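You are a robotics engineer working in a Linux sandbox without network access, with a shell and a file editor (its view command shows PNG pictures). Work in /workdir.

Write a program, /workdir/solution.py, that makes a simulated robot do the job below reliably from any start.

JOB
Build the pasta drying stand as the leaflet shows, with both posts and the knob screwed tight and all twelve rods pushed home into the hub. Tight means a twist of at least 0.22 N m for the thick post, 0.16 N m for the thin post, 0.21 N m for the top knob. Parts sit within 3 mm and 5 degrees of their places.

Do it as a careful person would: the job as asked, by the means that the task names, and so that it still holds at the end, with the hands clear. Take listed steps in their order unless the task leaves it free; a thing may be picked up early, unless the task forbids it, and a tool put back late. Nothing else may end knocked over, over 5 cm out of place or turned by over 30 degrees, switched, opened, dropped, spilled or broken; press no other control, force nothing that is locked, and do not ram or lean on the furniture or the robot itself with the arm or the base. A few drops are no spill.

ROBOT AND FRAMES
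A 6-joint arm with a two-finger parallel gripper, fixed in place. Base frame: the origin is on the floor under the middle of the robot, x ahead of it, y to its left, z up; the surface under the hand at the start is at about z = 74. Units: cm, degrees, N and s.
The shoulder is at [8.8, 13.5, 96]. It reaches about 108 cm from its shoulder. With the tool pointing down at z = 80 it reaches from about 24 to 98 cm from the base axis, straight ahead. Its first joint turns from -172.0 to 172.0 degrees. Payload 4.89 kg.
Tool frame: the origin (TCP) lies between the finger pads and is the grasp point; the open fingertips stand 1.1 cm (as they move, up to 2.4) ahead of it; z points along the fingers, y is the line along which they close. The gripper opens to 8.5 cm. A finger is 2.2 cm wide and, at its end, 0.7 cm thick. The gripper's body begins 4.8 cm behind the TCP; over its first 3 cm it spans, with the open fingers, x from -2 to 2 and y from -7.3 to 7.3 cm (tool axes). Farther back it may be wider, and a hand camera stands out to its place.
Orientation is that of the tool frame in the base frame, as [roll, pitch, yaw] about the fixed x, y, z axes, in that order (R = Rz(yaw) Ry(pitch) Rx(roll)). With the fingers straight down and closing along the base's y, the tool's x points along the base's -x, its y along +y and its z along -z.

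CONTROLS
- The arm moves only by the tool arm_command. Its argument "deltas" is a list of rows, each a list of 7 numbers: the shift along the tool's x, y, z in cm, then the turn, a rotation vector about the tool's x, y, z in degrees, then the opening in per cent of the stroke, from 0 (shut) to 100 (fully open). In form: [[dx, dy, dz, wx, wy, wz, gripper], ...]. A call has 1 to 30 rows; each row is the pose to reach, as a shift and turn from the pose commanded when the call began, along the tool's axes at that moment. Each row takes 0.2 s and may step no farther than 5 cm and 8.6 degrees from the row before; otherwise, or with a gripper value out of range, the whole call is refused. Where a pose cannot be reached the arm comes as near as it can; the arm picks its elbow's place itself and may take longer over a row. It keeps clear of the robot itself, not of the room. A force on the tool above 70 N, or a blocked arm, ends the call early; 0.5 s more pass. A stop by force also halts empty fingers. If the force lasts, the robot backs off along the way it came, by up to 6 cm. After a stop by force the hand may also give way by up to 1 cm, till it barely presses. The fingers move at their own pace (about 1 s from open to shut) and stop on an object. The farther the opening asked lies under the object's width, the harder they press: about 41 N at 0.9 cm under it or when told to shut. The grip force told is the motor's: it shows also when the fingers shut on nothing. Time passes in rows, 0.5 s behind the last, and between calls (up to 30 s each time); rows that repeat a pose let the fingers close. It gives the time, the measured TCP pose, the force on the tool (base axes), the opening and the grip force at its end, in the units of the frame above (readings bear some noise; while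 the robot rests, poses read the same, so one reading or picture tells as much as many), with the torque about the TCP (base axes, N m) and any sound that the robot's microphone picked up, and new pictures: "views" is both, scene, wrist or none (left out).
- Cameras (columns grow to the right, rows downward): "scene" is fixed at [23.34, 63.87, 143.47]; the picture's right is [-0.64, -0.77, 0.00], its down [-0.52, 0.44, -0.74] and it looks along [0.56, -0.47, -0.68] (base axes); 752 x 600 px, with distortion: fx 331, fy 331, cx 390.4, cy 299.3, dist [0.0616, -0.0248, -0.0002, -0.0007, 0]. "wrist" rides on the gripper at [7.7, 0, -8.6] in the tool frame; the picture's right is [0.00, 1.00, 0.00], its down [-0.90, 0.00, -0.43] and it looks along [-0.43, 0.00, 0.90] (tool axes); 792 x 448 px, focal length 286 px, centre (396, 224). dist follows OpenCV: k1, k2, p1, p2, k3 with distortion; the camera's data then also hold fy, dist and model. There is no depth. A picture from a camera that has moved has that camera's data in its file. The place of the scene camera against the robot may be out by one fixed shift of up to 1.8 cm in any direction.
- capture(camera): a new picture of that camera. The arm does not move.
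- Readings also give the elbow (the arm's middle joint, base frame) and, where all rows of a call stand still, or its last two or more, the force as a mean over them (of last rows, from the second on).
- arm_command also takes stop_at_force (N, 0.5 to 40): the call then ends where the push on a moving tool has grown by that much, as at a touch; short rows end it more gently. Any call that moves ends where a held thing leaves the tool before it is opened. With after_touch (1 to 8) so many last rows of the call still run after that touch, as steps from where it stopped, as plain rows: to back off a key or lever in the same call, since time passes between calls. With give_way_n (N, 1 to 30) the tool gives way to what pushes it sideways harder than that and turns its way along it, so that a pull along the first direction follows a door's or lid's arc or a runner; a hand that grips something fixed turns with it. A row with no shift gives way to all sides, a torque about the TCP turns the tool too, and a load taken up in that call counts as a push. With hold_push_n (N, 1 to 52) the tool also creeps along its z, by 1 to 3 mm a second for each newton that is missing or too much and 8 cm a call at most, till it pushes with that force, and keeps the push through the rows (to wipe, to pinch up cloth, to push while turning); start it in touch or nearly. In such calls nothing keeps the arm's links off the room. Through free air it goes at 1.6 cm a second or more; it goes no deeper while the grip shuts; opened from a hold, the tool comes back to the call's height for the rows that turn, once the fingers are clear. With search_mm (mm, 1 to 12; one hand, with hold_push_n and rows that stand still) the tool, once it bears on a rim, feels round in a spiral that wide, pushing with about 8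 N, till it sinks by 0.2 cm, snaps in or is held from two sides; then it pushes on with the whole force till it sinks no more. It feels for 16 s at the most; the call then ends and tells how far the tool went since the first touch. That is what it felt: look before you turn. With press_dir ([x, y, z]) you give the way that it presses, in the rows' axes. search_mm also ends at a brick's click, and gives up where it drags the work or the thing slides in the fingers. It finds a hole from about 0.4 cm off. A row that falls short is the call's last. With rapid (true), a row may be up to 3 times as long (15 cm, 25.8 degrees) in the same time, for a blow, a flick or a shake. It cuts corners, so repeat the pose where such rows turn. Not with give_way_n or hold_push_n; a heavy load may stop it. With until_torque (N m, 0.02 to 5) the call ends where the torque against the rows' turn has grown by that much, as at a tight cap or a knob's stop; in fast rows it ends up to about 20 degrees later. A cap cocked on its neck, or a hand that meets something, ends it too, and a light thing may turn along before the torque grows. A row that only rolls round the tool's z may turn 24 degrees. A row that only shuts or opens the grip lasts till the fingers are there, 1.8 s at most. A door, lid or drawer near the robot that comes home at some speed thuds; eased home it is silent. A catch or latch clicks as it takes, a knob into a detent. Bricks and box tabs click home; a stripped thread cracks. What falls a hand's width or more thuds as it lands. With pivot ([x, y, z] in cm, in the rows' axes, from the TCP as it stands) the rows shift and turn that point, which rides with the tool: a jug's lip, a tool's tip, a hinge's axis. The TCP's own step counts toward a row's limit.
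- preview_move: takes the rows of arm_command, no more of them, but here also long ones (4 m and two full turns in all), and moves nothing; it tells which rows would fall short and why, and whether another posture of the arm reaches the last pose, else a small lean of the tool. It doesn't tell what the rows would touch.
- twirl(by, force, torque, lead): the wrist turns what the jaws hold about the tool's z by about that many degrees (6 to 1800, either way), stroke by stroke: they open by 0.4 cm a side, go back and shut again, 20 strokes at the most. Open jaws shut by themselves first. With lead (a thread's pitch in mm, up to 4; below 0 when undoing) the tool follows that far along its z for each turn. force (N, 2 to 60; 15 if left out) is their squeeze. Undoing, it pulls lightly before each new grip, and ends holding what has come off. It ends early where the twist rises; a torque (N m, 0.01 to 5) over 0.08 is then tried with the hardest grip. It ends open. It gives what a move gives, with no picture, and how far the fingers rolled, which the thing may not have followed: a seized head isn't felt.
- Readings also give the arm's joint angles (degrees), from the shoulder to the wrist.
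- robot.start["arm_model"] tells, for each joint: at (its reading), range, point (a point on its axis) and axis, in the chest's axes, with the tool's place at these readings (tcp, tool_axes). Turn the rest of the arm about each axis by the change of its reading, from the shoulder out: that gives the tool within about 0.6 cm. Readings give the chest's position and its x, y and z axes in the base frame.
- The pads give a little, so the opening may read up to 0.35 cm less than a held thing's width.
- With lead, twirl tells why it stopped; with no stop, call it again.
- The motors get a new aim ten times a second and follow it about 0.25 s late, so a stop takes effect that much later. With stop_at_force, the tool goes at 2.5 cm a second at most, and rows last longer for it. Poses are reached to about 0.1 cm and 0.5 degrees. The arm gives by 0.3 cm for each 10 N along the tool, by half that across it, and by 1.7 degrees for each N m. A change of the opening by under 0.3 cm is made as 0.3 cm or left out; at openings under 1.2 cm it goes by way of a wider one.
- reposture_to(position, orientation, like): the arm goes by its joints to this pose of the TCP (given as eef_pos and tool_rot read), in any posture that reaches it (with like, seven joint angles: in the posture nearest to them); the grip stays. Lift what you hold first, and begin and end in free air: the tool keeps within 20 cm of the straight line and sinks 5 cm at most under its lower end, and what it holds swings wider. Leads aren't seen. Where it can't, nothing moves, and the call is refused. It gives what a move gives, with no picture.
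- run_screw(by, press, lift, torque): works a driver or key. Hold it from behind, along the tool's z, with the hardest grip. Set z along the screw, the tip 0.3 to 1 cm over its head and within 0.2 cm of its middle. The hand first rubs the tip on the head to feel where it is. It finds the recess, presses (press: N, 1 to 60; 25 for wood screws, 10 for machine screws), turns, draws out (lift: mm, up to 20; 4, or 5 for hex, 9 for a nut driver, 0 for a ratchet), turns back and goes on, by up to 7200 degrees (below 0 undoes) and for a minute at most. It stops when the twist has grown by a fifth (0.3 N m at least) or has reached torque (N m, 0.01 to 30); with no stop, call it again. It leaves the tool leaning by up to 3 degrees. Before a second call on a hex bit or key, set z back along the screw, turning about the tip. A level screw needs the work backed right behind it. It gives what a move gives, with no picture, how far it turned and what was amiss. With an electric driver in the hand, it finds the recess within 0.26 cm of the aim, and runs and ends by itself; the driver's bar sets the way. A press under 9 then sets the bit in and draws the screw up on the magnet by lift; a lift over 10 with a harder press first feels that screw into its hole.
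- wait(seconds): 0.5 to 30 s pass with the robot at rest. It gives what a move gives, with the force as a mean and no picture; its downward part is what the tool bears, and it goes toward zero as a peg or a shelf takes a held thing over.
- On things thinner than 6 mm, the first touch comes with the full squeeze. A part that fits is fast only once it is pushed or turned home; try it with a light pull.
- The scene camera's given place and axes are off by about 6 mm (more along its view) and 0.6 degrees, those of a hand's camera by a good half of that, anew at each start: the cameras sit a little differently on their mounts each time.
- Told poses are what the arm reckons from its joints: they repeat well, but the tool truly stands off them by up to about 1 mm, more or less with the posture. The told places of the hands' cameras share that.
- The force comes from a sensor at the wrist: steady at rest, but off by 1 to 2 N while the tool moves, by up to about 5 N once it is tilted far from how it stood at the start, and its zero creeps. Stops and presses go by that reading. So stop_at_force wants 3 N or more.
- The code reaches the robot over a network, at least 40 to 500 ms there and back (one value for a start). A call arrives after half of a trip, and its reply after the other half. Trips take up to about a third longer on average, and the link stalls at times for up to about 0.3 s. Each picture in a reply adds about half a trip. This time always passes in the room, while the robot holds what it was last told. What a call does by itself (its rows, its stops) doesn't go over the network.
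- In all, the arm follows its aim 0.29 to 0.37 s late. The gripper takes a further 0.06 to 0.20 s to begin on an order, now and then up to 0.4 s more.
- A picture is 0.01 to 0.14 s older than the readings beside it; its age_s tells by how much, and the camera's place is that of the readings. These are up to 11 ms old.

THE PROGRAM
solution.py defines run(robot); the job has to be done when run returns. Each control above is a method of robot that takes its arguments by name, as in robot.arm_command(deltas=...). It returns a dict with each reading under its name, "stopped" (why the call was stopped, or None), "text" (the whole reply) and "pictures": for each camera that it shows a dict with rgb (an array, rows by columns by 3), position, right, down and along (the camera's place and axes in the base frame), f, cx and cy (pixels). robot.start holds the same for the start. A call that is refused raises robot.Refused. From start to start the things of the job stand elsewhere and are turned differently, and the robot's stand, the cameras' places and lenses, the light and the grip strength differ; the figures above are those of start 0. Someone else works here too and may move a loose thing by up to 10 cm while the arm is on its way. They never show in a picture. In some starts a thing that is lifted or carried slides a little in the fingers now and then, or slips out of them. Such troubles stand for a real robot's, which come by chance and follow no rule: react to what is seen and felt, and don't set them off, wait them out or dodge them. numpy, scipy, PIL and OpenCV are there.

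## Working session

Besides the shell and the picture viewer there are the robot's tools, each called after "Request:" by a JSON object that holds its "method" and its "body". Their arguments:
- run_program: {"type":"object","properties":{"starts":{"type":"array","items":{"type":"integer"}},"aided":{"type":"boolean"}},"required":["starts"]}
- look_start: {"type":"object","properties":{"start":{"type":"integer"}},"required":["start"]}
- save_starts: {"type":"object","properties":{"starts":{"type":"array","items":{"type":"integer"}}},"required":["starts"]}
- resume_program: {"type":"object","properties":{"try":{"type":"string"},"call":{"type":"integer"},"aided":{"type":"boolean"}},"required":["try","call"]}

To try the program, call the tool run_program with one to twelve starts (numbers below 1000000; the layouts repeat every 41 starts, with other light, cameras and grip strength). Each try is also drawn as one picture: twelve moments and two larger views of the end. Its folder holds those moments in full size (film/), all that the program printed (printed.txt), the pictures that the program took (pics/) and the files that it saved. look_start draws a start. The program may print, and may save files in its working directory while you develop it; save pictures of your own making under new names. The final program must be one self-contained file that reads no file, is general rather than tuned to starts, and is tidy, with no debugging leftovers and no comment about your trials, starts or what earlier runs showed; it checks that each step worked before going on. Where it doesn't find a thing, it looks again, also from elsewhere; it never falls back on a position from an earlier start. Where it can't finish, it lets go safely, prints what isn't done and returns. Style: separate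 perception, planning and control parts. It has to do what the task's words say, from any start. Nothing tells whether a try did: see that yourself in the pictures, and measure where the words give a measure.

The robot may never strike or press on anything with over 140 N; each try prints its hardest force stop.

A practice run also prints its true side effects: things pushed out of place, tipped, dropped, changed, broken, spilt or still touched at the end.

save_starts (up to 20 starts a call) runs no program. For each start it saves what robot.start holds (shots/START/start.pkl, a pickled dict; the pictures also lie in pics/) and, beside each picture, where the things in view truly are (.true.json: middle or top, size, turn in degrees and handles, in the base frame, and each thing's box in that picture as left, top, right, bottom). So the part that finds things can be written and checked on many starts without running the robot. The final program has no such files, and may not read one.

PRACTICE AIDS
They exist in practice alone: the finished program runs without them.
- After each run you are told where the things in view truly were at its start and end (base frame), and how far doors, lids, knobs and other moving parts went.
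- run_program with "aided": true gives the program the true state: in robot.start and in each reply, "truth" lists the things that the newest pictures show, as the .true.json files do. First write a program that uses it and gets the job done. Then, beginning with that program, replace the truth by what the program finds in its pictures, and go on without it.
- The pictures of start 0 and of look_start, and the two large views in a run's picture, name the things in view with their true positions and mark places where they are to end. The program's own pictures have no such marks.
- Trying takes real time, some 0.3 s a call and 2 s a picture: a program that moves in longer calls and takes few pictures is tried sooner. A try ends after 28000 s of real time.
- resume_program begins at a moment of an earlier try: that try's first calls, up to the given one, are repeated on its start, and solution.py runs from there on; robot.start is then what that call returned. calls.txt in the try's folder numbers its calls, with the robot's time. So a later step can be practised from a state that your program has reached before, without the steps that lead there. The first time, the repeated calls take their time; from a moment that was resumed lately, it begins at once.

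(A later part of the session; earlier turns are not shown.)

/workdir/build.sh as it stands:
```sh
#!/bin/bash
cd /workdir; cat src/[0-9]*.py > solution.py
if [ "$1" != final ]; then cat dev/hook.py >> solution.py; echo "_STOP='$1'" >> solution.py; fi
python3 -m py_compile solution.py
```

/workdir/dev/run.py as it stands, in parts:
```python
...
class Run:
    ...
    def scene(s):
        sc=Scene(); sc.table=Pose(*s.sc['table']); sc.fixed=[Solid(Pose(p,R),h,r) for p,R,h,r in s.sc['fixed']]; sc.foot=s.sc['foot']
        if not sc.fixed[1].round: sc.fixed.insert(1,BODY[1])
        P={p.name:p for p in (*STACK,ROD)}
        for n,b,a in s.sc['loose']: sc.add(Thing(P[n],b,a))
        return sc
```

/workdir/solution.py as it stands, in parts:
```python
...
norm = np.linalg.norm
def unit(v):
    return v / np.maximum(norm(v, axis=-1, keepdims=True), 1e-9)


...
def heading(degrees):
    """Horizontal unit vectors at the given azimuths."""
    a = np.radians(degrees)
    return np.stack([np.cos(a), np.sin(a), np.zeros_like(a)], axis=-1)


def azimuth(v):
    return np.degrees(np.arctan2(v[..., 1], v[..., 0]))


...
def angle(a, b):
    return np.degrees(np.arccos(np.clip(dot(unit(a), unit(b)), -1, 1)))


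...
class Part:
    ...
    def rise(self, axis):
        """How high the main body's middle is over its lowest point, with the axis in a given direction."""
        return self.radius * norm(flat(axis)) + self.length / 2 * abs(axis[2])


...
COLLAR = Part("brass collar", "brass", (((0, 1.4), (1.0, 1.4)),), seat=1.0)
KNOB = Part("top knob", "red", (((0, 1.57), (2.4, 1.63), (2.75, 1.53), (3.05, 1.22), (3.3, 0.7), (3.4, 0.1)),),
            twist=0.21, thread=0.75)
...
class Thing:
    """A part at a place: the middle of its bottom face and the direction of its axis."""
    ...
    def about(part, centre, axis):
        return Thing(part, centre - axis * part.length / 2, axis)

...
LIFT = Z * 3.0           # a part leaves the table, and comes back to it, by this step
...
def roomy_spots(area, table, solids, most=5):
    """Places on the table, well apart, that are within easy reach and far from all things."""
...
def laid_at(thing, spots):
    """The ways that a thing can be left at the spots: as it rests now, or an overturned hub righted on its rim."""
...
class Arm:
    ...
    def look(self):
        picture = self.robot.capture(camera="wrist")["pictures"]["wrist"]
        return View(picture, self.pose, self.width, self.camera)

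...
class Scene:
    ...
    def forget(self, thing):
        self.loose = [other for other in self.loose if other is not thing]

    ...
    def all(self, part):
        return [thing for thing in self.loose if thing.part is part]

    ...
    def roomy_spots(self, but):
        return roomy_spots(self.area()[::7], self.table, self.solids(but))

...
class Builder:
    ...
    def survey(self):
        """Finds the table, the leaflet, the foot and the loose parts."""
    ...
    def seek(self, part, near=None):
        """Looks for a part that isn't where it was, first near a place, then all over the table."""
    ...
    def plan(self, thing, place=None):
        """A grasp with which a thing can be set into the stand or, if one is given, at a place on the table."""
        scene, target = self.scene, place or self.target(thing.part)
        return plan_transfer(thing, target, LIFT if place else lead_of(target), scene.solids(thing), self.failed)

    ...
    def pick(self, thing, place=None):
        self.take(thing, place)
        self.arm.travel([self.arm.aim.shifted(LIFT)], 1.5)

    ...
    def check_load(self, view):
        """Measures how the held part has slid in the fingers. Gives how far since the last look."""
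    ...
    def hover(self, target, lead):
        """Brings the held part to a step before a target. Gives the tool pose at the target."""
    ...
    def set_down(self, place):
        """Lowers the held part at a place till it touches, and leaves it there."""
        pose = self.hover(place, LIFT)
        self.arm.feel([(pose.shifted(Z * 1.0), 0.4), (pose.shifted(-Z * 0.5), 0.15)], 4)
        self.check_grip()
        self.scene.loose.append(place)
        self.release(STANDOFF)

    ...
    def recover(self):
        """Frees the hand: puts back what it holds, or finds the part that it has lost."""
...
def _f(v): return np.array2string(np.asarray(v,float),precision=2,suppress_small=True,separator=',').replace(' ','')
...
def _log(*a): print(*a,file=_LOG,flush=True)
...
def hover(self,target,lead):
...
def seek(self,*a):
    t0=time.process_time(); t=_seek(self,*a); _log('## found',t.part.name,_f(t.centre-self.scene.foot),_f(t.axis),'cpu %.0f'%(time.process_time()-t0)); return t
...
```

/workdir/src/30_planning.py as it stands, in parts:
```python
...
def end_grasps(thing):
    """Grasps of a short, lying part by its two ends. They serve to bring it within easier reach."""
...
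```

```bash
cd /workdir; cat > dev/endtest.py <<'E'


_only=[None]; _grasps=grasps
def grasps(t): return list(end_grasps(t)) if _only[0] is not None and t.lying and norm(t.centre-_only[0])<1.5 else _grasps(t)
def build(self):
    self.survey(); arm,scene=self.arm,self.scene
    for part in (KNOB,COLLAR):
        for attempt in range(3):
            thing=scene.all(part)[0]
            if thing.lying: break
            spot=scene.roomy_spots(thing)[0]; way=unit(heading(azimuth(spot)+180)*2.5+Z)
            place=Thing.about(part,spot+Z*(part.rise(way)+0.1),way)
            try: self.pick(thing,place); self.set_down(place)
            except Mishap as e: _log('##',e); self.recover(); continue
            scene.forget(place); t=self.seek(part,spot); _log('## rests',_f(t.centre),_f(t.axis))
        thing=scene.all(part)[0]
        if thing.lying:
            _only[0]=thing.centre; spots=scene.roomy_spots(thing); place=[p for p in laid_at(thing,spots[1:]) if self.plan(thing,p)][0]
            self.pick(thing,place); _log('## width',arm.width); self.hover(place,LIFT); self.check_load(arm.look()); self.set_down(place); _only[0]=None
            scene.forget(place); t=self.seek(part,place.centre); print(part.name,'off',_f(t.centre-place.centre),angle(t.axis,place.axis))
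Builder.build=build
E
./build.sh all; cat dev/endtest.py >> solution.py
```

```text
(no output)
```

Request:
{"method": "run_program", "body": {"starts": [13,28]}}

```text
start 13: the program ran to its end; ended at 387 s after 157 calls; force stops 0; side effects: none; picture: runs/047_start13/film.png
truly, at the start (base frame, cm): marble foot middle [55.6, -23.2, 76.2], turned 151.0 degrees; flour dish middle [81.2, -38.9, 75.2], turned 43.0 degrees; rod hub middle [23.8, -74.6, 75.8], turned -35.0 degrees; brass collar middle [53.4, -43.9, 74.5], turned -156.0 degrees; drying rod middle [86.8, -4.3, 76.1], turned -69.0 degrees; drying rod middle [83.8, -5.4, 76.1], turned -69.0 degrees; drying rod middle [80.8, -6.6, 76.1], turned -69.0 degrees; drying rod middle [77.8, -7.7, 76.1], turned -69.0 degrees; drying rod middle [74.8, -8.8, 76.1], turned -69.0 degrees; drying rod middle [71.8, -10.0, 76.1], turned -69.0 degrees; drying rod middle [42.0, -48.6, 76.1], turned -38.0 degrees; drying rod middle [40.1, -51.1, 76.1], turned -38.0 degrees; drying rod middle [38.1, -53.6, 76.1], turned -38.0 degrees; drying rod middle [36.1, -56.1, 76.1], turned -38.0 degrees; drying rod middle [34.1, -58.6, 76.1], turned -38.0 degrees; drying rod middle [32.1, -61.1, 76.1], turned -38.0 degrees
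truly, at the end (base frame, cm): marble foot middle [55.6, -23.2, 76.2], turned 151.0 degrees; flour dish middle [81.2, -38.9, 75.2], turned 43.0 degrees; rod hub middle [23.8, -74.6, 75.8], turned -35.0 degrees; brass collar middle [55.3, -42.9, 74.5], turned 122.0 degrees; drying rod middle [86.8, -4.3, 76.1], turned -69.0 degrees; drying rod middle [83.8, -5.4, 76.1], turned -69.0 degrees; drying rod middle [80.8, -6.6, 76.1], turned -69.0 degrees; drying rod middle [77.8, -7.7, 76.1], turned -69.0 degrees; drying rod middle [74.8, -8.8, 76.1], turned -69.0 degrees; drying rod middle [71.8, -10.0, 76.1], turned -69.0 degrees; drying rod middle [42.0, -48.6, 76.1], turned -38.0 degrees; drying rod middle [40.1, -51.1, 76.1], turned -38.0 degrees; drying rod middle [38.1, -53.6, 76.1], turned -38.0 degrees; drying rod middle [36.1, -56.1, 76.1], turned -38.0 degrees; drying rod middle [34.1, -58.6, 76.1], turned -38.0 degrees; drying rod middle [32.1, -61.1, 76.1], turned -38.0 degrees
top knob off [-0.18,-0.03,-0.01] 1.2298073689426667

start 28: the program ran to its end; ended at 360 s after 158 calls; force stops 0; side effects: none; picture: runs/047_start28/film.png
truly, at the start (base frame, cm): marble foot middle [73.1, -40.2, 76.2], turned -75.0 degrees; flour dish middle [98.0, -16.3, 75.2], turned -128.0 degrees; rod hub middle [50.8, -68.7, 75.8], turned 43.0 degrees; brass collar middle [109.8, -9.2, 74.5], turned 67.0 degrees; drying rod middle [83.7, -2.6, 76.1], turned -47.0 degrees; drying rod middle [81.4, -4.8, 76.1], turned -47.0 degrees; drying rod middle [79.1, -7.0, 76.1], turned -47.0 degrees; drying rod middle [76.8, -9.2, 76.1], turned -47.0 degrees; drying rod middle [74.4, -11.4, 76.1], turned -47.0 degrees; drying rod middle [72.1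, -13.6, 76.1], turned -47.0 degrees; drying rod middle [49.2, -47.2, 76.1], turned -67.0 degrees; drying rod middle [46.3, -48.5, 76.1], turned -67.0 degrees; drying rod middle [43.3, -49.7, 76.1], turned -67.0 degrees; drying rod middle [40.3, -50.9, 76.1], turned -67.0 degrees; drying rod middle [37.4, -52.2, 76.1], turned -67.0 degrees; drying rod middle [34.4, -53.4, 76.1], turned -67.0 degrees
truly, at the end (base frame, cm): marble foot middle [73.1, -40.2, 76.2], turned -75.0 degrees; flour dish middle [98.0, -16.3, 75.2], turned -128.0 degrees; rod hub middle [50.8, -68.7, 75.8], turned 43.0 degrees; brass collar middle [23.5, -65.4, 74.5], turned -50.0 degrees; drying rod middle [83.7, -2.6, 76.1], turned -47.0 degrees; drying rod middle [81.4, -4.8, 76.1], turned -47.0 degrees; drying rod middle [79.1, -7.0, 76.1], turned -47.0 degrees; drying rod middle [76.8, -9.2, 76.1], turned -47.0 degrees; drying rod middle [74.4, -11.4, 76.1], turned -47.0 degrees; drying rod middle [72.1, -13.6, 76.1], turned -47.0 degrees; drying rod middle [49.2, -47.2, 76.1], turned -67.0 degrees; drying rod middle [46.3, -48.5, 76.1], turned -67.0 degrees; drying rod middle [43.3, -49.7, 76.1], turned -67.0 degrees; drying rod middle [40.3, -50.9, 76.1], turned -67.0 degrees; drying rod middle [37.4, -52.2, 76.1], turned -67.0 degrees; drying rod middle [34.4, -53.4, 76.1], turned -67.0 degrees
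top knob off [-0.09,-0.08,-0.01] 1.640893696255448
```

```bash
cd /workdir; cp -r src dev/src_v8; ./build.sh final; awk 'length>120' solution.py; python3 - <<'E'
import ast,re
s=open('solution.py').read(); t=ast.parse(s)
names=[n.name for n in ast.walk(t) if isinstance(n,(ast.FunctionDef,ast.ClassDef))]+[x.id for n in t.body if isinstance(n,ast.Assign) for tg in n.targets for x in ast.walk(tg) if isinstance(x,ast.Name)]
print([n for n in names if len(re.findall(r'\b%s\b'%n,s))<2]); print(len(s.split('\n')), re.findall(r'open\(|pickle|truth|start \d|runs/',s))
E
```

```text
['__matmul__']
2150 []
```

Request:
{"method": "run_program", "body": {"starts": [40,123,124,126,127,129,130,131,132,133,135,138]}}

```text
start 40: the program ran to its end; ended at 1140 s after 478 calls; force stops 0; side effects: none; picture: runs/048_start40/film.png
truly, at the start (base frame, cm): marble foot middle [42.7, -34.2, 76.2], turned 123.0 degrees; flour dish middle [80.2, -17.0, 75.2], turned 38.0 degrees; rod hub middle [38.5, -70.8, 75.8], turned 117.0 degrees; brass collar middle [65.7, -34.3, 74.5], turned -174.0 degrees; drying rod middle [74.6, 6.9, 76.1], turned -49.0 degrees; drying rod middle [72.2, 4.8, 76.1], turned -49.0 degrees; drying rod middle [69.8, 2.7, 76.1], turned -49.0 degrees; drying rod middle [67.4, 0.6, 76.1], turned -49.0 degrees; drying rod middle [65.0, -1.5, 76.1], turned -49.0 degrees; drying rod middle [62.6, -3.6, 76.1], turned -49.0 degrees; drying rod middle [28.0, -47.2, 76.1], turned -61.0 degrees; drying rod middle [25.2, -48.7, 76.1], turned -61.0 degrees; drying rod middle [22.4, -50.3, 76.1], turned -61.0 degrees; drying rod middle [19.5, -51.8, 76.1], turned -61.0 degrees; drying rod middle [16.7, -53.3, 76.1], turned -61.0 degrees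; drying rod middle [13.9, -54.9, 76.1], turned -61.0 degrees
truly, at the end (base frame, cm): marble foot middle [42.7, -34.2, 76.2], turned 125.0 degrees; flour dish middle [42.7, -34.2, 77.4], turned 8.0 degrees; rod hub middle [42.8, -34.2, 95.9], turned 143.0 degrees; brass collar middle [42.7, -34.3, 98.2], turned 175.0 degrees; drying rod middle [48.9, -26.2, 95.1], turned -127.0 degrees; drying rod middle [44.0, -24.2, 95.1], turned -97.0 degrees; drying rod middle [38.8, -24.9, 95.1], turned -67.0 degrees; drying rod middle [34.7, -28.1, 95.1], turned -37.0 degrees; drying rod middle [32.8, -33.0, 95.1], turned -7.0 degrees; drying rod middle [33.5, -38.2, 95.1], turned 23.0 degrees; drying rod middle [52.8, -35.4, 95.1], turned 173.0 degrees; drying rod middle [50.9, -40.3, 95.0], turned 143.0 degrees; drying rod middle [46.6, -43.6, 95.1], turned 112.0 degrees; drying rod middle [52.1, -30.2, 95.0], turned -157.0 degrees; drying rod middle [41.5, -44.3, 95.0], turned 83.0 degrees; drying rod middle [36.7, -42.3, 95.0], turned 53.0 degrees
The thick post is tight at 0.45 N m.
The thin post is tight at 0.30 N m.
The top knob is tight at 0.36 N m.

start 123: the program ran to its end; ended at 1034 s after 473 calls; force stops 0; side effects: none; picture: runs/048_start123/film.png
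truly, at the start (base frame, cm): marble foot middle [53.7, -18.9, 76.2], turned -44.0 degrees; flour dish middle [91.8, -22.0, 75.2], turned -131.0 degrees; rod hub middle [38.5, -66.7, 75.8], turned -179.0 degrees; brass collar middle [90.8, -0.5, 74.5], turned 166.0 degrees; drying rod middle [83.5, 10.8, 76.1], turned -67.0 degrees; drying rod middle [80.5, 9.6, 76.1], turned -67.0 degrees; drying rod middle [77.6, 8.4, 76.1], turned -67.0 degrees; drying rod middle [74.6, 7.1, 76.1], turned -67.0 degrees; drying rod middle [71.7, 5.9, 76.1], turned -67.0 degrees; drying rod middle [68.7, 4.7, 76.1], turned -67.0 degrees; drying rod middle [41.8, -35.2, 76.1], turned -38.0 degrees; drying rod middle [39.8, -37.8, 76.1], turned -38.0 degrees; drying rod middle [37.8, -40.3, 76.1], turned -38.0 degrees; drying rod middle [35.8, -42.8, 76.1], turned -38.0 degrees; drying rod middle [33.8, -45.3, 76.1], turned -38.0 degrees; drying rod middle [31.8, -47.8, 76.1], turned -38.0 degrees
truly, at the end (base frame, cm): marble foot middle [53.7, -18.9, 76.2], turned -44.0 degrees; flour dish middle [53.7, -18.9, 77.4], turned -137.0 degrees; rod hub middle [53.7, -18.9, 95.9], turned -148.0 degrees; brass collar middle [53.7, -18.9, 98.2], turned 132.0 degrees; drying rod middle [58.6, -10.1, 95.1], turned -119.0 degrees; drying rod middle [53.4, -8.8, 95.1], turned -88.0 degrees; drying rod middle [48.4, -10.3, 95.1], turned -59.0 degrees; drying rod middle [43.6, -19.3, 95.1], turned 3.0 degrees; drying rod middle [48.9, -27.8, 95.1], turned -118.0 degrees; drying rod middle [54.0, -29.1, 95.1], turned -88.0 degrees; drying rod middle [62.7, -23.7, 95.1], turned 152.0 degrees; drying rod middle [58.9, -27.6, 95.1], turned 121.0 degrees; drying rod middle [63.8, -18.6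, 95.1], turned -178.0 degrees; drying rod middle [62.3, -13.7, 95.1], turned -149.0 degrees; drying rod middle [45.1, -24.2, 95.1], turned 32.0 degrees; drying rod middle [44.8, -14.1, 95.1], turned -29.0 degrees
The thick post is tight at 0.31 N m.
The thin post is tight at 0.22 N m.
The top knob is tight at 0.31 N m.

start 124: the program ran to its end; ended at 1223 s after 497 calls; force stops 0; side effects: none; picture: runs/048_start124/film.png
truly, at the start (base frame, cm): marble foot middle [68.0, -30.7, 76.2], turned 36.0 degrees; flour dish middle [91.5, -8.5, 75.2], turned -148.0 degrees; rod hub middle [48.0, -59.2, 75.8], turned -69.0 degrees; brass collar middle [70.6, -48.0, 74.5], turned 46.0 degrees; drying rod middle [80.2, 9.0, 76.1], turned -50.0 degrees; drying rod middle [77.7, 6.9, 76.1], turned -50.0 degrees; drying rod middle [75.2, 4.9, 76.1], turned -50.0 degrees; drying rod middle [72.8, 2.8, 76.1], turned -50.0 degrees; drying rod middle [70.3, 0.8, 76.1], turned -50.0 degrees; drying rod middle [67.8, -1.2, 76.1], turned -50.0 degrees; drying rod middle [44.3, -38.6, 76.1], turned -70.0 degrees; drying rod middle [41.3, -39.7, 76.1], turned -70.0 degrees; drying rod middle [38.3, -40.8, 76.1], turned -70.0 degrees; drying rod middle [35.3, -41.9, 76.1], turned -70.0 degrees; drying rod middle [32.3, -43.0, 76.1], turned -70.0 degrees; drying rod middle [29.3, -44.1, 76.1], turned -70.0 degrees
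truly, at the end (base frame, cm): marble foot middle [68.0, -30.8, 76.2], turned 36.0 degrees; flour dish middle [68.1, -30.7, 77.4], turned -172.0 degrees; rod hub middle [68.1, -30.8, 95.9], turned -42.0 degrees; brass collar middle [68.1, -30.7, 98.2], turned 60.0 degrees; drying rod middle [70.2, -20.9, 95.1], turned -102.0 degrees; drying rod middle [60.5, -24.0, 95.1], turned -42.0 degrees; drying rod middle [58.5, -33.9, 95.1], turned 18.0 degrees; drying rod middle [61.3, -38.3, 95.1], turned 48.0 degrees; drying rod middle [65.9, -40.7, 95.1], turned 78.0 degrees; drying rod middle [71.2, -40.4, 95.1], turned 108.0 degrees; drying rod middle [75.6, -37.6, 95.1], turned 137.0 degrees; drying rod middle [78.0, -32.8, 95.1], turned 168.0 degrees; drying rod middle [77.7, -27.7, 95.1], turned -162.0 degrees; drying rod middle [74.8, -23.3, 95.1], turned -132.0 degrees; drying rod middle [58.2, -28.7, 95.1], turned -12.0 degrees; drying rod middle [65.0, -21.2, 95.1], turned -72.0 degrees
The thick post is tight at 0.32 N m.
The thin post is tight at 0.24 N m.
The top knob is tight at 0.24 N m.

start 126: the program ran to its end; ended at 1104 s after 493 calls; force stops 0; side effects: none; picture: runs/048_start126/film.png
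truly, at the start (base frame, cm): marble foot middle [65.4, -27.6, 76.2], turned -17.0 degrees; flour dish middle [99.2, -13.5, 75.2], turned -124.0 degrees; rod hub middle [45.3, -60.4, 75.8], turned -15.0 degrees; brass collar middle [57.7, -12.4, 74.5], turned 131.0 degrees; drying rod middle [90.5, 16.0, 76.1], turned -40.0 degrees; drying rod middle [88.4, 13.5, 76.1], turned -40.0 degrees; drying rod middle [86.4, 11.0, 76.1], turned -40.0 degrees; drying rod middle [84.3, 8.6, 76.1], turned -40.0 degrees; drying rod middle [82.3, 6.1, 76.1], turned -40.0 degrees; drying rod middle [80.3, 3.6, 76.1], turned -40.0 degrees; drying rod middle [46.8, -38.8, 76.1], turned -69.0 degrees; drying rod middle [43.8, -40.0, 76.1], turned -69.0 degrees; drying rod middle [40.9, -41.1, 76.1], turned -69.0 degrees; drying rod middle [37.9, -42.3, 76.1], turned -69.0 degrees; drying rod middle [34.9, -43.4, 76.1], turned -69.0 degrees; drying rod middle [31.9, -44.5, 76.1], turned -69.0 degrees
truly, at the end (base frame, cm): marble foot middle [65.3, -27.6, 76.2], turned -18.0 degrees; flour dish middle [65.3, -27.7, 77.4], turned -150.0 degrees; rod hub middle [65.2, -27.6, 95.9], turned 15.0 degrees; brass collar middle [65.3, -27.6, 98.2], turned 116.0 degrees; drying rod middle [67.8, -17.8, 95.1], turned -105.0 degrees; drying rod middle [72.4, -20.4, 95.1], turned -135.0 degrees; drying rod middle [62.7, -17.8, 95.1], turned -75.0 degrees; drying rod middle [58.1, -20.5, 95.0], turned -45.0 degrees; drying rod middle [55.4, -25.0, 95.1], turned -15.0 degrees; drying rod middle [58.0, -34.7, 95.0], turned 44.0 degrees; drying rod middle [75.0, -30.2, 95.1], turned 165.0 degrees; drying rod middle [72.3, -34.8, 95.1], turned 134.0 degrees; drying rod middle [67.8, -37.4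, 95.0], turned 105.0 degrees; drying rod middle [75.0, -25.0, 95.1], turned -166.0 degrees; drying rod middle [62.6, -37.4, 95.1], turned 75.0 degrees; drying rod middle [55.5, -30.2, 95.1], turned 15.0 degrees
The thick post is tight at 0.34 N m.
The thin post is tight at 0.31 N m.
The top knob is tight at 0.40 N m.

start 127: the program ran to its end; ended at 1195 s after 512 calls; force stops 0; side effects: none; picture: runs/048_start127/film.png
truly, at the start (base frame, cm): marble foot middle [63.4, -42.9, 76.2], turned -74.0 degrees; flour dish middle [92.9, -23.6, 75.2], turned -135.0 degrees; rod hub middle [41.8, -69.3, 75.8], turned -75.0 degrees; brass collar middle [104.4, -16.4, 74.5], turned -53.0 degrees; drying rod middle [83.5, -7.5, 76.1], turned -52.0 degrees; drying rod middle [80.9, -9.5, 76.1], turned -52.0 degrees; drying rod middle [78.4, -11.5, 76.1], turned -52.0 degrees; drying rod middle [75.9, -13.4, 76.1], turned -52.0 degrees; drying rod middle [73.4, -15.4, 76.1], turned -52.0 degrees; drying rod middle [70.8, -17.4, 76.1], turned -52.0 degrees; drying rod middle [41.9, -48.1, 76.1], turned -55.0 degrees; drying rod middle [39.3, -49.9, 76.1], turned -55.0 degrees; drying rod middle [36.7, -51.8, 76.1], turned -55.0 degrees; drying rod middle [34.1, -53.6, 76.1], turned -55.0 degrees; drying rod middle [31.5, -55.5, 76.1], turned -55.0 degrees; drying rod middle [28.9, -57.3, 76.1], turned -55.0 degrees
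truly, at the end (base frame, cm): marble foot middle [63.4, -42.9, 76.2], turned -75.0 degrees; flour dish middle [63.5, -42.9, 77.4], turned -161.0 degrees; rod hub middle [63.4, -42.9, 95.9], turned -51.0 degrees; brass collar middle [63.4, -42.9, 98.2], turned -85.0 degrees; drying rod middle [67.0, -33.4, 95.1], turned -111.0 degrees; drying rod middle [61.9, -32.9, 95.1], turned -81.0 degrees; drying rod middle [54.0, -39.2, 95.1], turned -21.0 degrees; drying rod middle [55.6, -49.2, 95.1], turned 39.0 degrees; drying rod middle [59.7, -52.3, 95.1], turned 68.0 degrees; drying rod middle [65.0, -52.9, 95.1], turned 99.0 degrees; drying rod middle [69.8, -50.8, 95.1], turned 128.0 degrees; drying rod middle [72.9, -46.5, 95.1], turned 159.0 degrees; drying rod middle [73.4, -41.2, 95.1], turned -171.0 degrees; drying rod middle [71.3, -36.5, 95.1], turned -141.0 degrees; drying rod middle [53.4, -44.5, 95.1], turned 9.0 degrees; drying rod middle [57.1, -35.0, 95.1], turned -51.0 degrees
The thick post is tight at 0.41 N m.
The thin post is tight at 0.30 N m.
The top knob is tight at 0.30 N m.

start 129: the program ran to its end; ended at 1389 s after 545 calls; force stops 0; side effects: none; picture: runs/048_start129/film.png
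truly, at the start (base frame, cm): marble foot middle [43.0, -19.8, 76.2], turned -51.0 degrees; flour dish middle [89.7, -12.7, 75.2], turned -45.0 degrees; rod hub middle [33.6, -74.3, 75.8], turned 49.0 degrees; brass collar middle [65.6, -33.3, 74.5], turned -7.0 degrees; drying rod middle [77.5, 9.3, 76.1], turned -79.0 degrees; drying rod middle [74.4, 8.6, 76.1], turned -79.0 degrees; drying rod middle [71.2, 8.0, 76.1], turned -79.0 degrees; drying rod middle [68.1, 7.4, 76.1], turned -79.0 degrees; drying rod middle [65.0, 6.8, 76.1], turned -79.0 degrees; drying rod middle [61.8, 6.2, 76.1], turned -79.0 degrees; drying rod middle [38.1, -40.9, 76.1], turned -41.0 degrees; drying rod middle [36.0, -43.3, 76.1], turned -41.0 degrees; drying rod middle [33.9, -45.7, 76.1], turned -41.0 degrees; drying rod middle [31.8, -48.1, 76.1], turned -41.0 degrees; drying rod middle [29.7, -50.6, 76.1], turned -41.0 degrees; drying rod middle [27.6, -53.0, 76.1], turned -41.0 degrees
truly, at the end (base frame, cm): marble foot middle [42.9, -19.9, 76.2], turned -52.0 degrees; flour dish middle [42.8, -19.9, 77.4], turned -82.0 degrees; rod hub middle [42.9, -19.9, 95.9], turned 57.0 degrees; brass collar middle [42.9, -19.9, 98.2], turned -28.0 degrees; drying rod middle [48.5, -11.4, 95.1], turned -124.0 degrees; drying rod middle [52.0, -15.3, 95.1], turned -154.0 degrees; drying rod middle [53.0, -20.5, 95.1], turned 177.0 degrees; drying rod middle [51.4, -25.4, 95.1], turned 147.0 degrees; drying rod middle [42.3, -30.0, 95.1], turned -93.0 degrees; drying rod middle [43.5, -9.7, 95.0], turned -93.0 degrees; drying rod middle [34.5, -14.3, 95.1], turned -34.0 degrees; drying rod middle [38.4, -10.8, 95.1], turned -63.0 degrees; drying rod middle [32.8, -19.2, 95.1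], turned -4.0 degrees; drying rod middle [33.9, -24.4, 95.1], turned 27.0 degrees; drying rod middle [37.3, -28.3, 95.1], turned 57.0 degrees; drying rod middle [47.4, -28.9, 95.1], turned 116.0 degrees
The thick post is tight at 0.31 N m.
The thin post is tight at 0.22 N m.
The top knob is tight at 0.26 N m.

start 130: the program ran to its end; ended at 1108 s after 499 calls; force stops 0; side effects: none; picture: runs/048_start130/film.png
truly, at the start (base frame, cm): marble foot middle [52.9, -30.5, 76.2], turned 97.0 degrees; flour dish middle [95.6, -19.5, 75.2], turned 114.0 degrees; rod hub middle [53.0, -80.7, 75.8], turned 91.0 degrees; brass collar middle [71.0, -38.9, 74.5], turned -54.0 degrees; drying rod middle [84.2, -3.6, 76.1], turned -80.0 degrees; drying rod middle [81.1, -4.1, 76.1], turned -80.0 degrees; drying rod middle [77.9, -4.7, 76.1], turned -80.0 degrees; drying rod middle [74.8, -5.2, 76.1], turned -80.0 degrees; drying rod middle [71.6, -5.8, 76.1], turned -80.0 degrees; drying rod middle [68.5, -6.4, 76.1], turned -80.0 degrees; drying rod middle [33.3, -45.3, 76.1], turned -23.0 degrees; drying rod middle [32.0, -48.3, 76.1], turned -23.0 degrees; drying rod middle [30.8, -51.2, 76.1], turned -23.0 degrees; drying rod middle [29.5, -54.1, 76.1], turned -23.0 degrees; drying rod middle [28.3, -57.1, 76.1], turned -23.0 degrees; drying rod middle [27.0, -60.0, 76.1], turned -23.0 degrees
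truly, at the end (base frame, cm): marble foot middle [52.9, -30.4, 76.2], turned 96.0 degrees; flour dish middle [52.9, -30.5, 77.4], turned 93.0 degrees; rod hub middle [53.0, -30.4, 95.9], turned 116.0 degrees; brass collar middle [52.9, -30.5, 98.2], turned -60.0 degrees; drying rod middle [62.1, -25.9, 95.1], turned -154.0 degrees; drying rod middle [53.6, -20.3, 95.1], turned -93.0 degrees; drying rod middle [44.6, -24.7, 95.1], turned -34.0 degrees; drying rod middle [43.9, -34.8, 95.1], turned -154.0 degrees; drying rod middle [47.3, -38.8, 95.0], turned -124.0 degrees; drying rod middle [63.1, -31.0, 95.1], turned 177.0 degrees; drying rod middle [61.4, -36.1, 95.1], turned -34.0 degrees; drying rod middle [57.4, -39.5, 95.1], turned 116.0 degrees; drying rod middle [52.3, -40.5, 95.1], turned 87.0 degrees; drying rod middle [42.9, -29.8, 95.1], turned -4.0 degrees; drying rod middle [48.5, -21.3, 95.0], turned -64.0 degrees; drying rod middle [58.6, -22.0, 95.1], turned 56.0 degrees
The thick post is tight at 0.42 N m.
The thin post is tight at 0.33 N m.
The top knob is tight at 0.28 N m.

start 131: the program ran to its end; ended at 1330 s after 524 calls; force stops 0; side effects: none; picture: runs/048_start131/film.png
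truly, at the start (base frame, cm): marble foot middle [54.2, -21.1, 76.2], turned 145.0 degrees; flour dish middle [85.3, -20.4, 75.2], turned -127.0 degrees; rod hub middle [38.8, -79.4, 75.8], turned 171.0 degrees; brass collar middle [69.8, -26.2, 74.5], turned -158.0 degrees; drying rod middle [74.4, 6.9, 76.1], turned -24.0 degrees; drying rod middle [73.1, 4.0, 76.1], turned -24.0 degrees; drying rod middle [71.8, 1.1, 76.1], turned -24.0 degrees; drying rod middle [70.4, -1.9, 76.1], turned -24.0 degrees; drying rod middle [69.1, -4.8, 76.1], turned -24.0 degrees; drying rod middle [67.8, -7.7, 76.1], turned -24.0 degrees; drying rod middle [39.4, -37.8, 76.1], turned -61.0 degrees; drying rod middle [36.6, -39.4, 76.1], turned -61.0 degrees; drying rod middle [33.8, -40.9, 76.1], turned -61.0 degrees; drying rod middle [31.0, -42.4, 76.1], turned -61.0 degrees; drying rod middle [28.2, -43.9, 76.1], turned -61.0 degrees; drying rod middle [25.4, -45.5, 76.1], turned -61.0 degrees
truly, at the end (base frame, cm): marble foot middle [54.2, -21.1, 76.2], turned 145.0 degrees; flour dish middle [54.3, -21.2, 77.4], turned -151.0 degrees; rod hub middle [54.2, -21.2, 95.9], turned -162.0 degrees; brass collar middle [54.2, -21.2, 98.2], turned -172.0 degrees; drying rod middle [44.6, -24.3, 95.1], turned 18.0 degrees; drying rod middle [46.7, -14.5, 95.1], turned -42.0 degrees; drying rod middle [61.0, -13.7, 95.1], turned -132.0 degrees; drying rod middle [63.9, -18.1, 95.1], turned -162.0 degrees; drying rod middle [64.1, -23.3, 95.1], turned -12.0 degrees; drying rod middle [61.7, -28.0, 95.1], turned 137.0 degrees; drying rod middle [57.4, -30.8, 95.1], turned 108.0 degrees; drying rod middle [52.1, -31.1, 95.1], turned 78.0 degrees; drying rod middle [56.3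, -11.3, 95.1], turned -102.0 degrees; drying rod middle [51.2, -11.6, 95.1], turned -72.0 degrees; drying rod middle [44.3, -19.1, 95.1], turned -12.0 degrees; drying rod middle [47.5, -28.7, 95.0], turned 48.0 degrees
Trying again: a move was stopped: stopped in row 30: the held thing left the tool; the commanded pose is now the measured one.
The thick post is tight at 0.44 N m.
The thin post is tight at 0.23 N m.
Trying again: the rod hub is not between the fingers.
The top knob is tight at 0.33 N m.

start 132: the program ran to its end; ended at 1086 s after 479 calls; force stops 0; side effects: none; picture: runs/048_start132/film.png
truly, at the start (base frame, cm): marble foot middle [55.6, -34.0, 76.2], turned 143.0 degrees; flour dish middle [93.1, -18.7, 75.2], turned -120.0 degrees; rod hub middle [44.5, -71.5, 75.8], turned 88.0 degrees; brass collar middle [85.5, -7.9, 74.5], turned -161.0 degrees; drying rod middle [69.8, 0.8, 76.1], turned -38.0 degrees; drying rod middle [67.8, -1.8, 76.1], turned -38.0 degrees; drying rod middle [65.9, -4.3, 76.1], turned -38.0 degrees; drying rod middle [63.9, -6.8, 76.1], turned -38.0 degrees; drying rod middle [62.0, -9.4, 76.1], turned -38.0 degrees; drying rod middle [60.0, -11.9, 76.1], turned -38.0 degrees; drying rod middle [37.3, -41.5, 76.1], turned -33.0 degrees; drying rod middle [35.5, -44.1, 76.1], turned -33.0 degrees; drying rod middle [33.8, -46.8, 76.1], turned -33.0 degrees; drying rod middle [32.0, -49.5, 76.1], turned -33.0 degrees; drying rod middle [30.3, -52.2, 76.1], turned -33.0 degrees; drying rod middle [28.5, -54.8, 76.1], turned -33.0 degrees
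truly, at the end (base frame, cm): marble foot middle [55.6, -33.9, 76.2], turned 143.0 degrees; flour dish middle [55.7, -34.0, 77.4], turned -151.0 degrees; rod hub middle [55.6, -33.9, 95.9], turned 102.0 degrees; brass collar middle [55.6, -33.9, 98.2], turned 164.0 degrees; drying rod middle [58.7, -24.3, 95.1], turned -108.0 degrees; drying rod middle [53.4, -24.1, 95.1], turned -78.0 degrees; drying rod middle [45.9, -30.8, 95.1], turned -18.0 degrees; drying rod middle [48.1, -40.7, 95.1], turned 42.0 degrees; drying rod middle [52.5, -43.6, 95.1], turned 72.0 degrees; drying rod middle [57.7, -43.8, 95.1], turned 102.0 degrees; drying rod middle [62.4, -41.5, 95.1], turned -48.0 degrees; drying rod middle [65.2, -37.0, 95.1], turned 162.0 degrees; drying rod middle [65.5, -31.7, 95.1], turned -167.0 degrees; drying rod middle [63.1, -27.1, 95.0], turned -138.0 degrees; drying rod middle [45.7, -36.1, 95.1], turned 12.0 degrees; drying rod middle [48.8, -26.4, 95.1], turned -48.0 degrees
The thick post is tight at 0.42 N m.
The thin post is tight at 0.32 N m.
The top knob is tight at 0.43 N m.

start 133: the program ran to its end; ended at 1237 s after 520 calls; force stops 0; side effects: none; picture: runs/048_start133/film.png
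truly, at the start (base frame, cm): marble foot middle [66.6, -33.0, 76.2], turned -160.0 degrees; flour dish middle [102.2, -22.0, 75.2], turned -81.0 degrees; rod hub middle [53.5, -70.6, 75.8], turned 100.0 degrees; brass collar middle [77.9, -53.1, 74.5], turned 103.0 degrees; drying rod middle [86.1, 2.6, 76.1], turned -11.0 degrees; drying rod middle [85.5, -0.6, 76.1], turned -11.0 degrees; drying rod middle [84.9, -3.7, 76.1], turned -11.0 degrees; drying rod middle [84.3, -6.8, 76.1], turned -11.0 degrees; drying rod middle [83.6, -10.0, 76.1], turned -11.0 degrees; drying rod middle [83.0, -13.1, 76.1], turned -11.0 degrees; drying rod middle [47.6, -40.5, 76.1], turned -31.0 degrees; drying rod middle [45.9, -43.2, 76.1], turned -31.0 degrees; drying rod middle [44.2, -45.9, 76.1], turned -31.0 degrees; drying rod middle [42.6, -48.7, 76.1], turned -31.0 degrees; drying rod middle [40.9, -51.4, 76.1], turned -31.0 degrees; drying rod middle [39.3, -54.2, 76.1], turned -31.0 degrees
truly, at the end (base frame, cm): marble foot middle [66.5, -33.0, 76.2], turned -160.0 degrees; flour dish middle [66.6, -33.0, 77.4], turned -101.0 degrees; rod hub middle [66.6, -33.0, 95.9], turned 117.0 degrees; brass collar middle [66.5, -33.0, 98.2], turned 102.0 degrees; drying rod middle [72.0, -24.4, 95.1], turned -122.0 degrees; drying rod middle [67.1, -22.9, 95.1], turned -93.0 degrees; drying rod middle [61.8, -24.0, 95.1], turned -62.0 degrees; drying rod middle [56.5, -32.5, 95.1], turned -2.0 degrees; drying rod middle [61.1, -41.5, 95.1], turned 58.0 degrees; drying rod middle [66.1, -43.1, 95.1], turned 87.0 degrees; drying rod middle [75.2, -38.3, 95.1], turned 148.0 degrees; drying rod middle [71.2, -42.0, 95.0], turned 118.0 degrees; drying rod middle [76.7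, -33.4, 95.1], turned 177.0 degrees; drying rod middle [75.5, -28.2, 95.1], turned -152.0 degrees; drying rod middle [57.6, -37.6, 95.1], turned 28.0 degrees; drying rod middle [58.0, -27.5, 95.1], turned -33.0 degrees
Trying again: a move was stopped: stopped in row 4: the held thing left the tool; the commanded pose is now the measured one.
The thick post is tight at 0.32 N m.
The thin post is tight at 0.26 N m.
The top knob is tight at 0.27 N m.

start 135: the program ran to its end; ended at 1147 s after 525 calls; force stops 0; side effects: none; picture: runs/048_start135/film.png
truly, at the start (base frame, cm): marble foot middle [71.6, -35.4, 76.2], turned -147.0 degrees; flour dish middle [104.8, -20.8, 75.2], turned -54.0 degrees; rod hub middle [56.5, -76.8, 75.8], turned -19.0 degrees; brass collar middle [87.1, -21.7, 74.5], turned 127.0 degrees; drying rod middle [88.1, 2.2, 76.1], turned -37.0 degrees; drying rod middle [86.1, -0.4, 76.1], turned -37.0 degrees; drying rod middle [84.2, -3.0, 76.1], turned -37.0 degrees; drying rod middle [82.3, -5.5, 76.1], turned -37.0 degrees; drying rod middle [80.4, -8.1, 76.1], turned -37.0 degrees; drying rod middle [78.5, -10.7, 76.1], turned -37.0 degrees; drying rod middle [53.7, -44.5, 76.1], turned -78.0 degrees; drying rod middle [50.6, -45.2, 76.1], turned -78.0 degrees; drying rod middle [47.5, -45.8, 76.1], turned -78.0 degrees; drying rod middle [44.3, -46.4, 76.1], turned -78.0 degrees; drying rod middle [41.2, -47.1, 76.1], turned -78.0 degrees; drying rod middle [38.0, -47.7, 76.1], turned -78.0 degrees
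truly, at the end (base frame, cm): marble foot middle [71.6, -35.4, 76.2], turned -147.0 degrees; flour dish middle [71.5, -35.3, 77.4], turned -69.0 degrees; rod hub middle [71.6, -35.4, 95.9], turned -3.0 degrees; brass collar middle [71.5, -35.4, 98.2], turned 105.0 degrees; drying rod middle [77.1, -26.9, 95.1], turned -123.0 degrees; drying rod middle [72.2, -25.3, 95.1], turned -93.0 degrees; drying rod middle [63.1, -29.9, 95.1], turned -33.0 degrees; drying rod middle [62.6, -40.0, 95.1], turned 27.0 degrees; drying rod middle [80.6, -30.8, 95.0], turned -153.0 degrees; drying rod middle [81.7, -35.9, 95.1], turned 177.0 degrees; drying rod middle [80.1, -40.9, 95.1], turned 147.0 degrees; drying rod middle [76.2, -44.4, 95.1], turned 117.0 degrees; drying rod middle [71.1, -45.5, 95.1], turned 87.0 degrees; drying rod middle [66.1, -43.9, 95.1], turned 57.0 degrees; drying rod middle [61.5, -34.9, 95.1], turned -3.0 degrees; drying rod middle [67.0, -26.3, 95.1], turned -63.0 degrees
Trying again: a move was stopped: stopped in row 3: the held thing left the tool; the commanded pose is now the measured one.
The thick post is tight at 0.38 N m.
The thin post is tight at 0.24 N m.
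The top knob is tight at 0.39 N m.
Trying again: a move was stopped: stopped in row 6: the held thing left the tool; the commanded pose is now the measured one.

start 138: the program ran to its end; ended at 1197 s after 481 calls; force stops 0; side effects: none; picture: runs/048_start138/film.png
truly, at the start (base frame, cm): marble foot middle [53.0, -8.6, 76.2], turned 58.0 degrees; flour dish middle [80.7, -12.1, 75.2], turned -122.0 degrees; rod hub middle [41.9, -65.3, 75.8], turned -35.0 degrees; brass collar middle [45.1, -25.6, 74.5], turned 133.0 degrees; drying rod middle [75.8, 19.4, 76.1], turned -40.0 degrees; drying rod middle [73.8, 16.9, 76.1], turned -40.0 degrees; drying rod middle [71.7, 14.5, 76.1], turned -40.0 degrees; drying rod middle [69.7, 12.0, 76.1], turned -40.0 degrees; drying rod middle [67.6, 9.5, 76.1], turned -40.0 degrees; drying rod middle [65.6, 7.1, 76.1], turned -40.0 degrees; drying rod middle [31.7, -26.1, 76.1], turned -46.0 degrees; drying rod middle [29.4, -28.3, 76.1], turned -46.0 degrees; drying rod middle [27.1, -30.5, 76.1], turned -46.0 degrees; drying rod middle [24.8, -32.7, 76.1], turned -46.0 degrees; drying rod middle [22.5, -35.0, 76.1], turned -46.0 degrees; drying rod middle [20.2, -37.2, 76.1], turned -46.0 degrees
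truly, at the end (base frame, cm): marble foot middle [52.9, -8.6, 76.2], turned 57.0 degrees; flour dish middle [52.9, -8.7, 77.4], turned -135.0 degrees; rod hub middle [52.8, -8.6, 95.9], turned 4.0 degrees; brass collar middle [52.9, -8.6, 98.2], turned 152.0 degrees; drying rod middle [47.2, -0.2, 95.1], turned -56.0 degrees; drying rod middle [57.3, 0.5, 95.1], turned 64.0 degrees; drying rod middle [48.4, -17.7, 95.1], turned 64.0 degrees; drying rod middle [53.5, -18.7, 95.1], turned -87.0 degrees; drying rod middle [61.9, -13.1, 95.1], turned -26.0 degrees; drying rod middle [58.5, -17.0, 95.1], turned 124.0 degrees; drying rod middle [63.0, -7.9, 95.1], turned -176.0 degrees; drying rod middle [61.3, -3.0, 95.1], turned -146.0 degrees; drying rod middle [52.1, 1.5, 95.1], turned -86.0 degrees; drying rod middle [43.8, -4.2, 95.1], turned -26.0 degrees; drying rod middle [42.7, -9.3, 95.1], turned 4.0 degrees; drying rod middle [44.4, -14.2, 95.1], turned 34.0 degrees
The thick post is tight at 0.35 N m.
The thin post is tight at 0.28 N m.
The top knob is tight at 0.48 N m.
```

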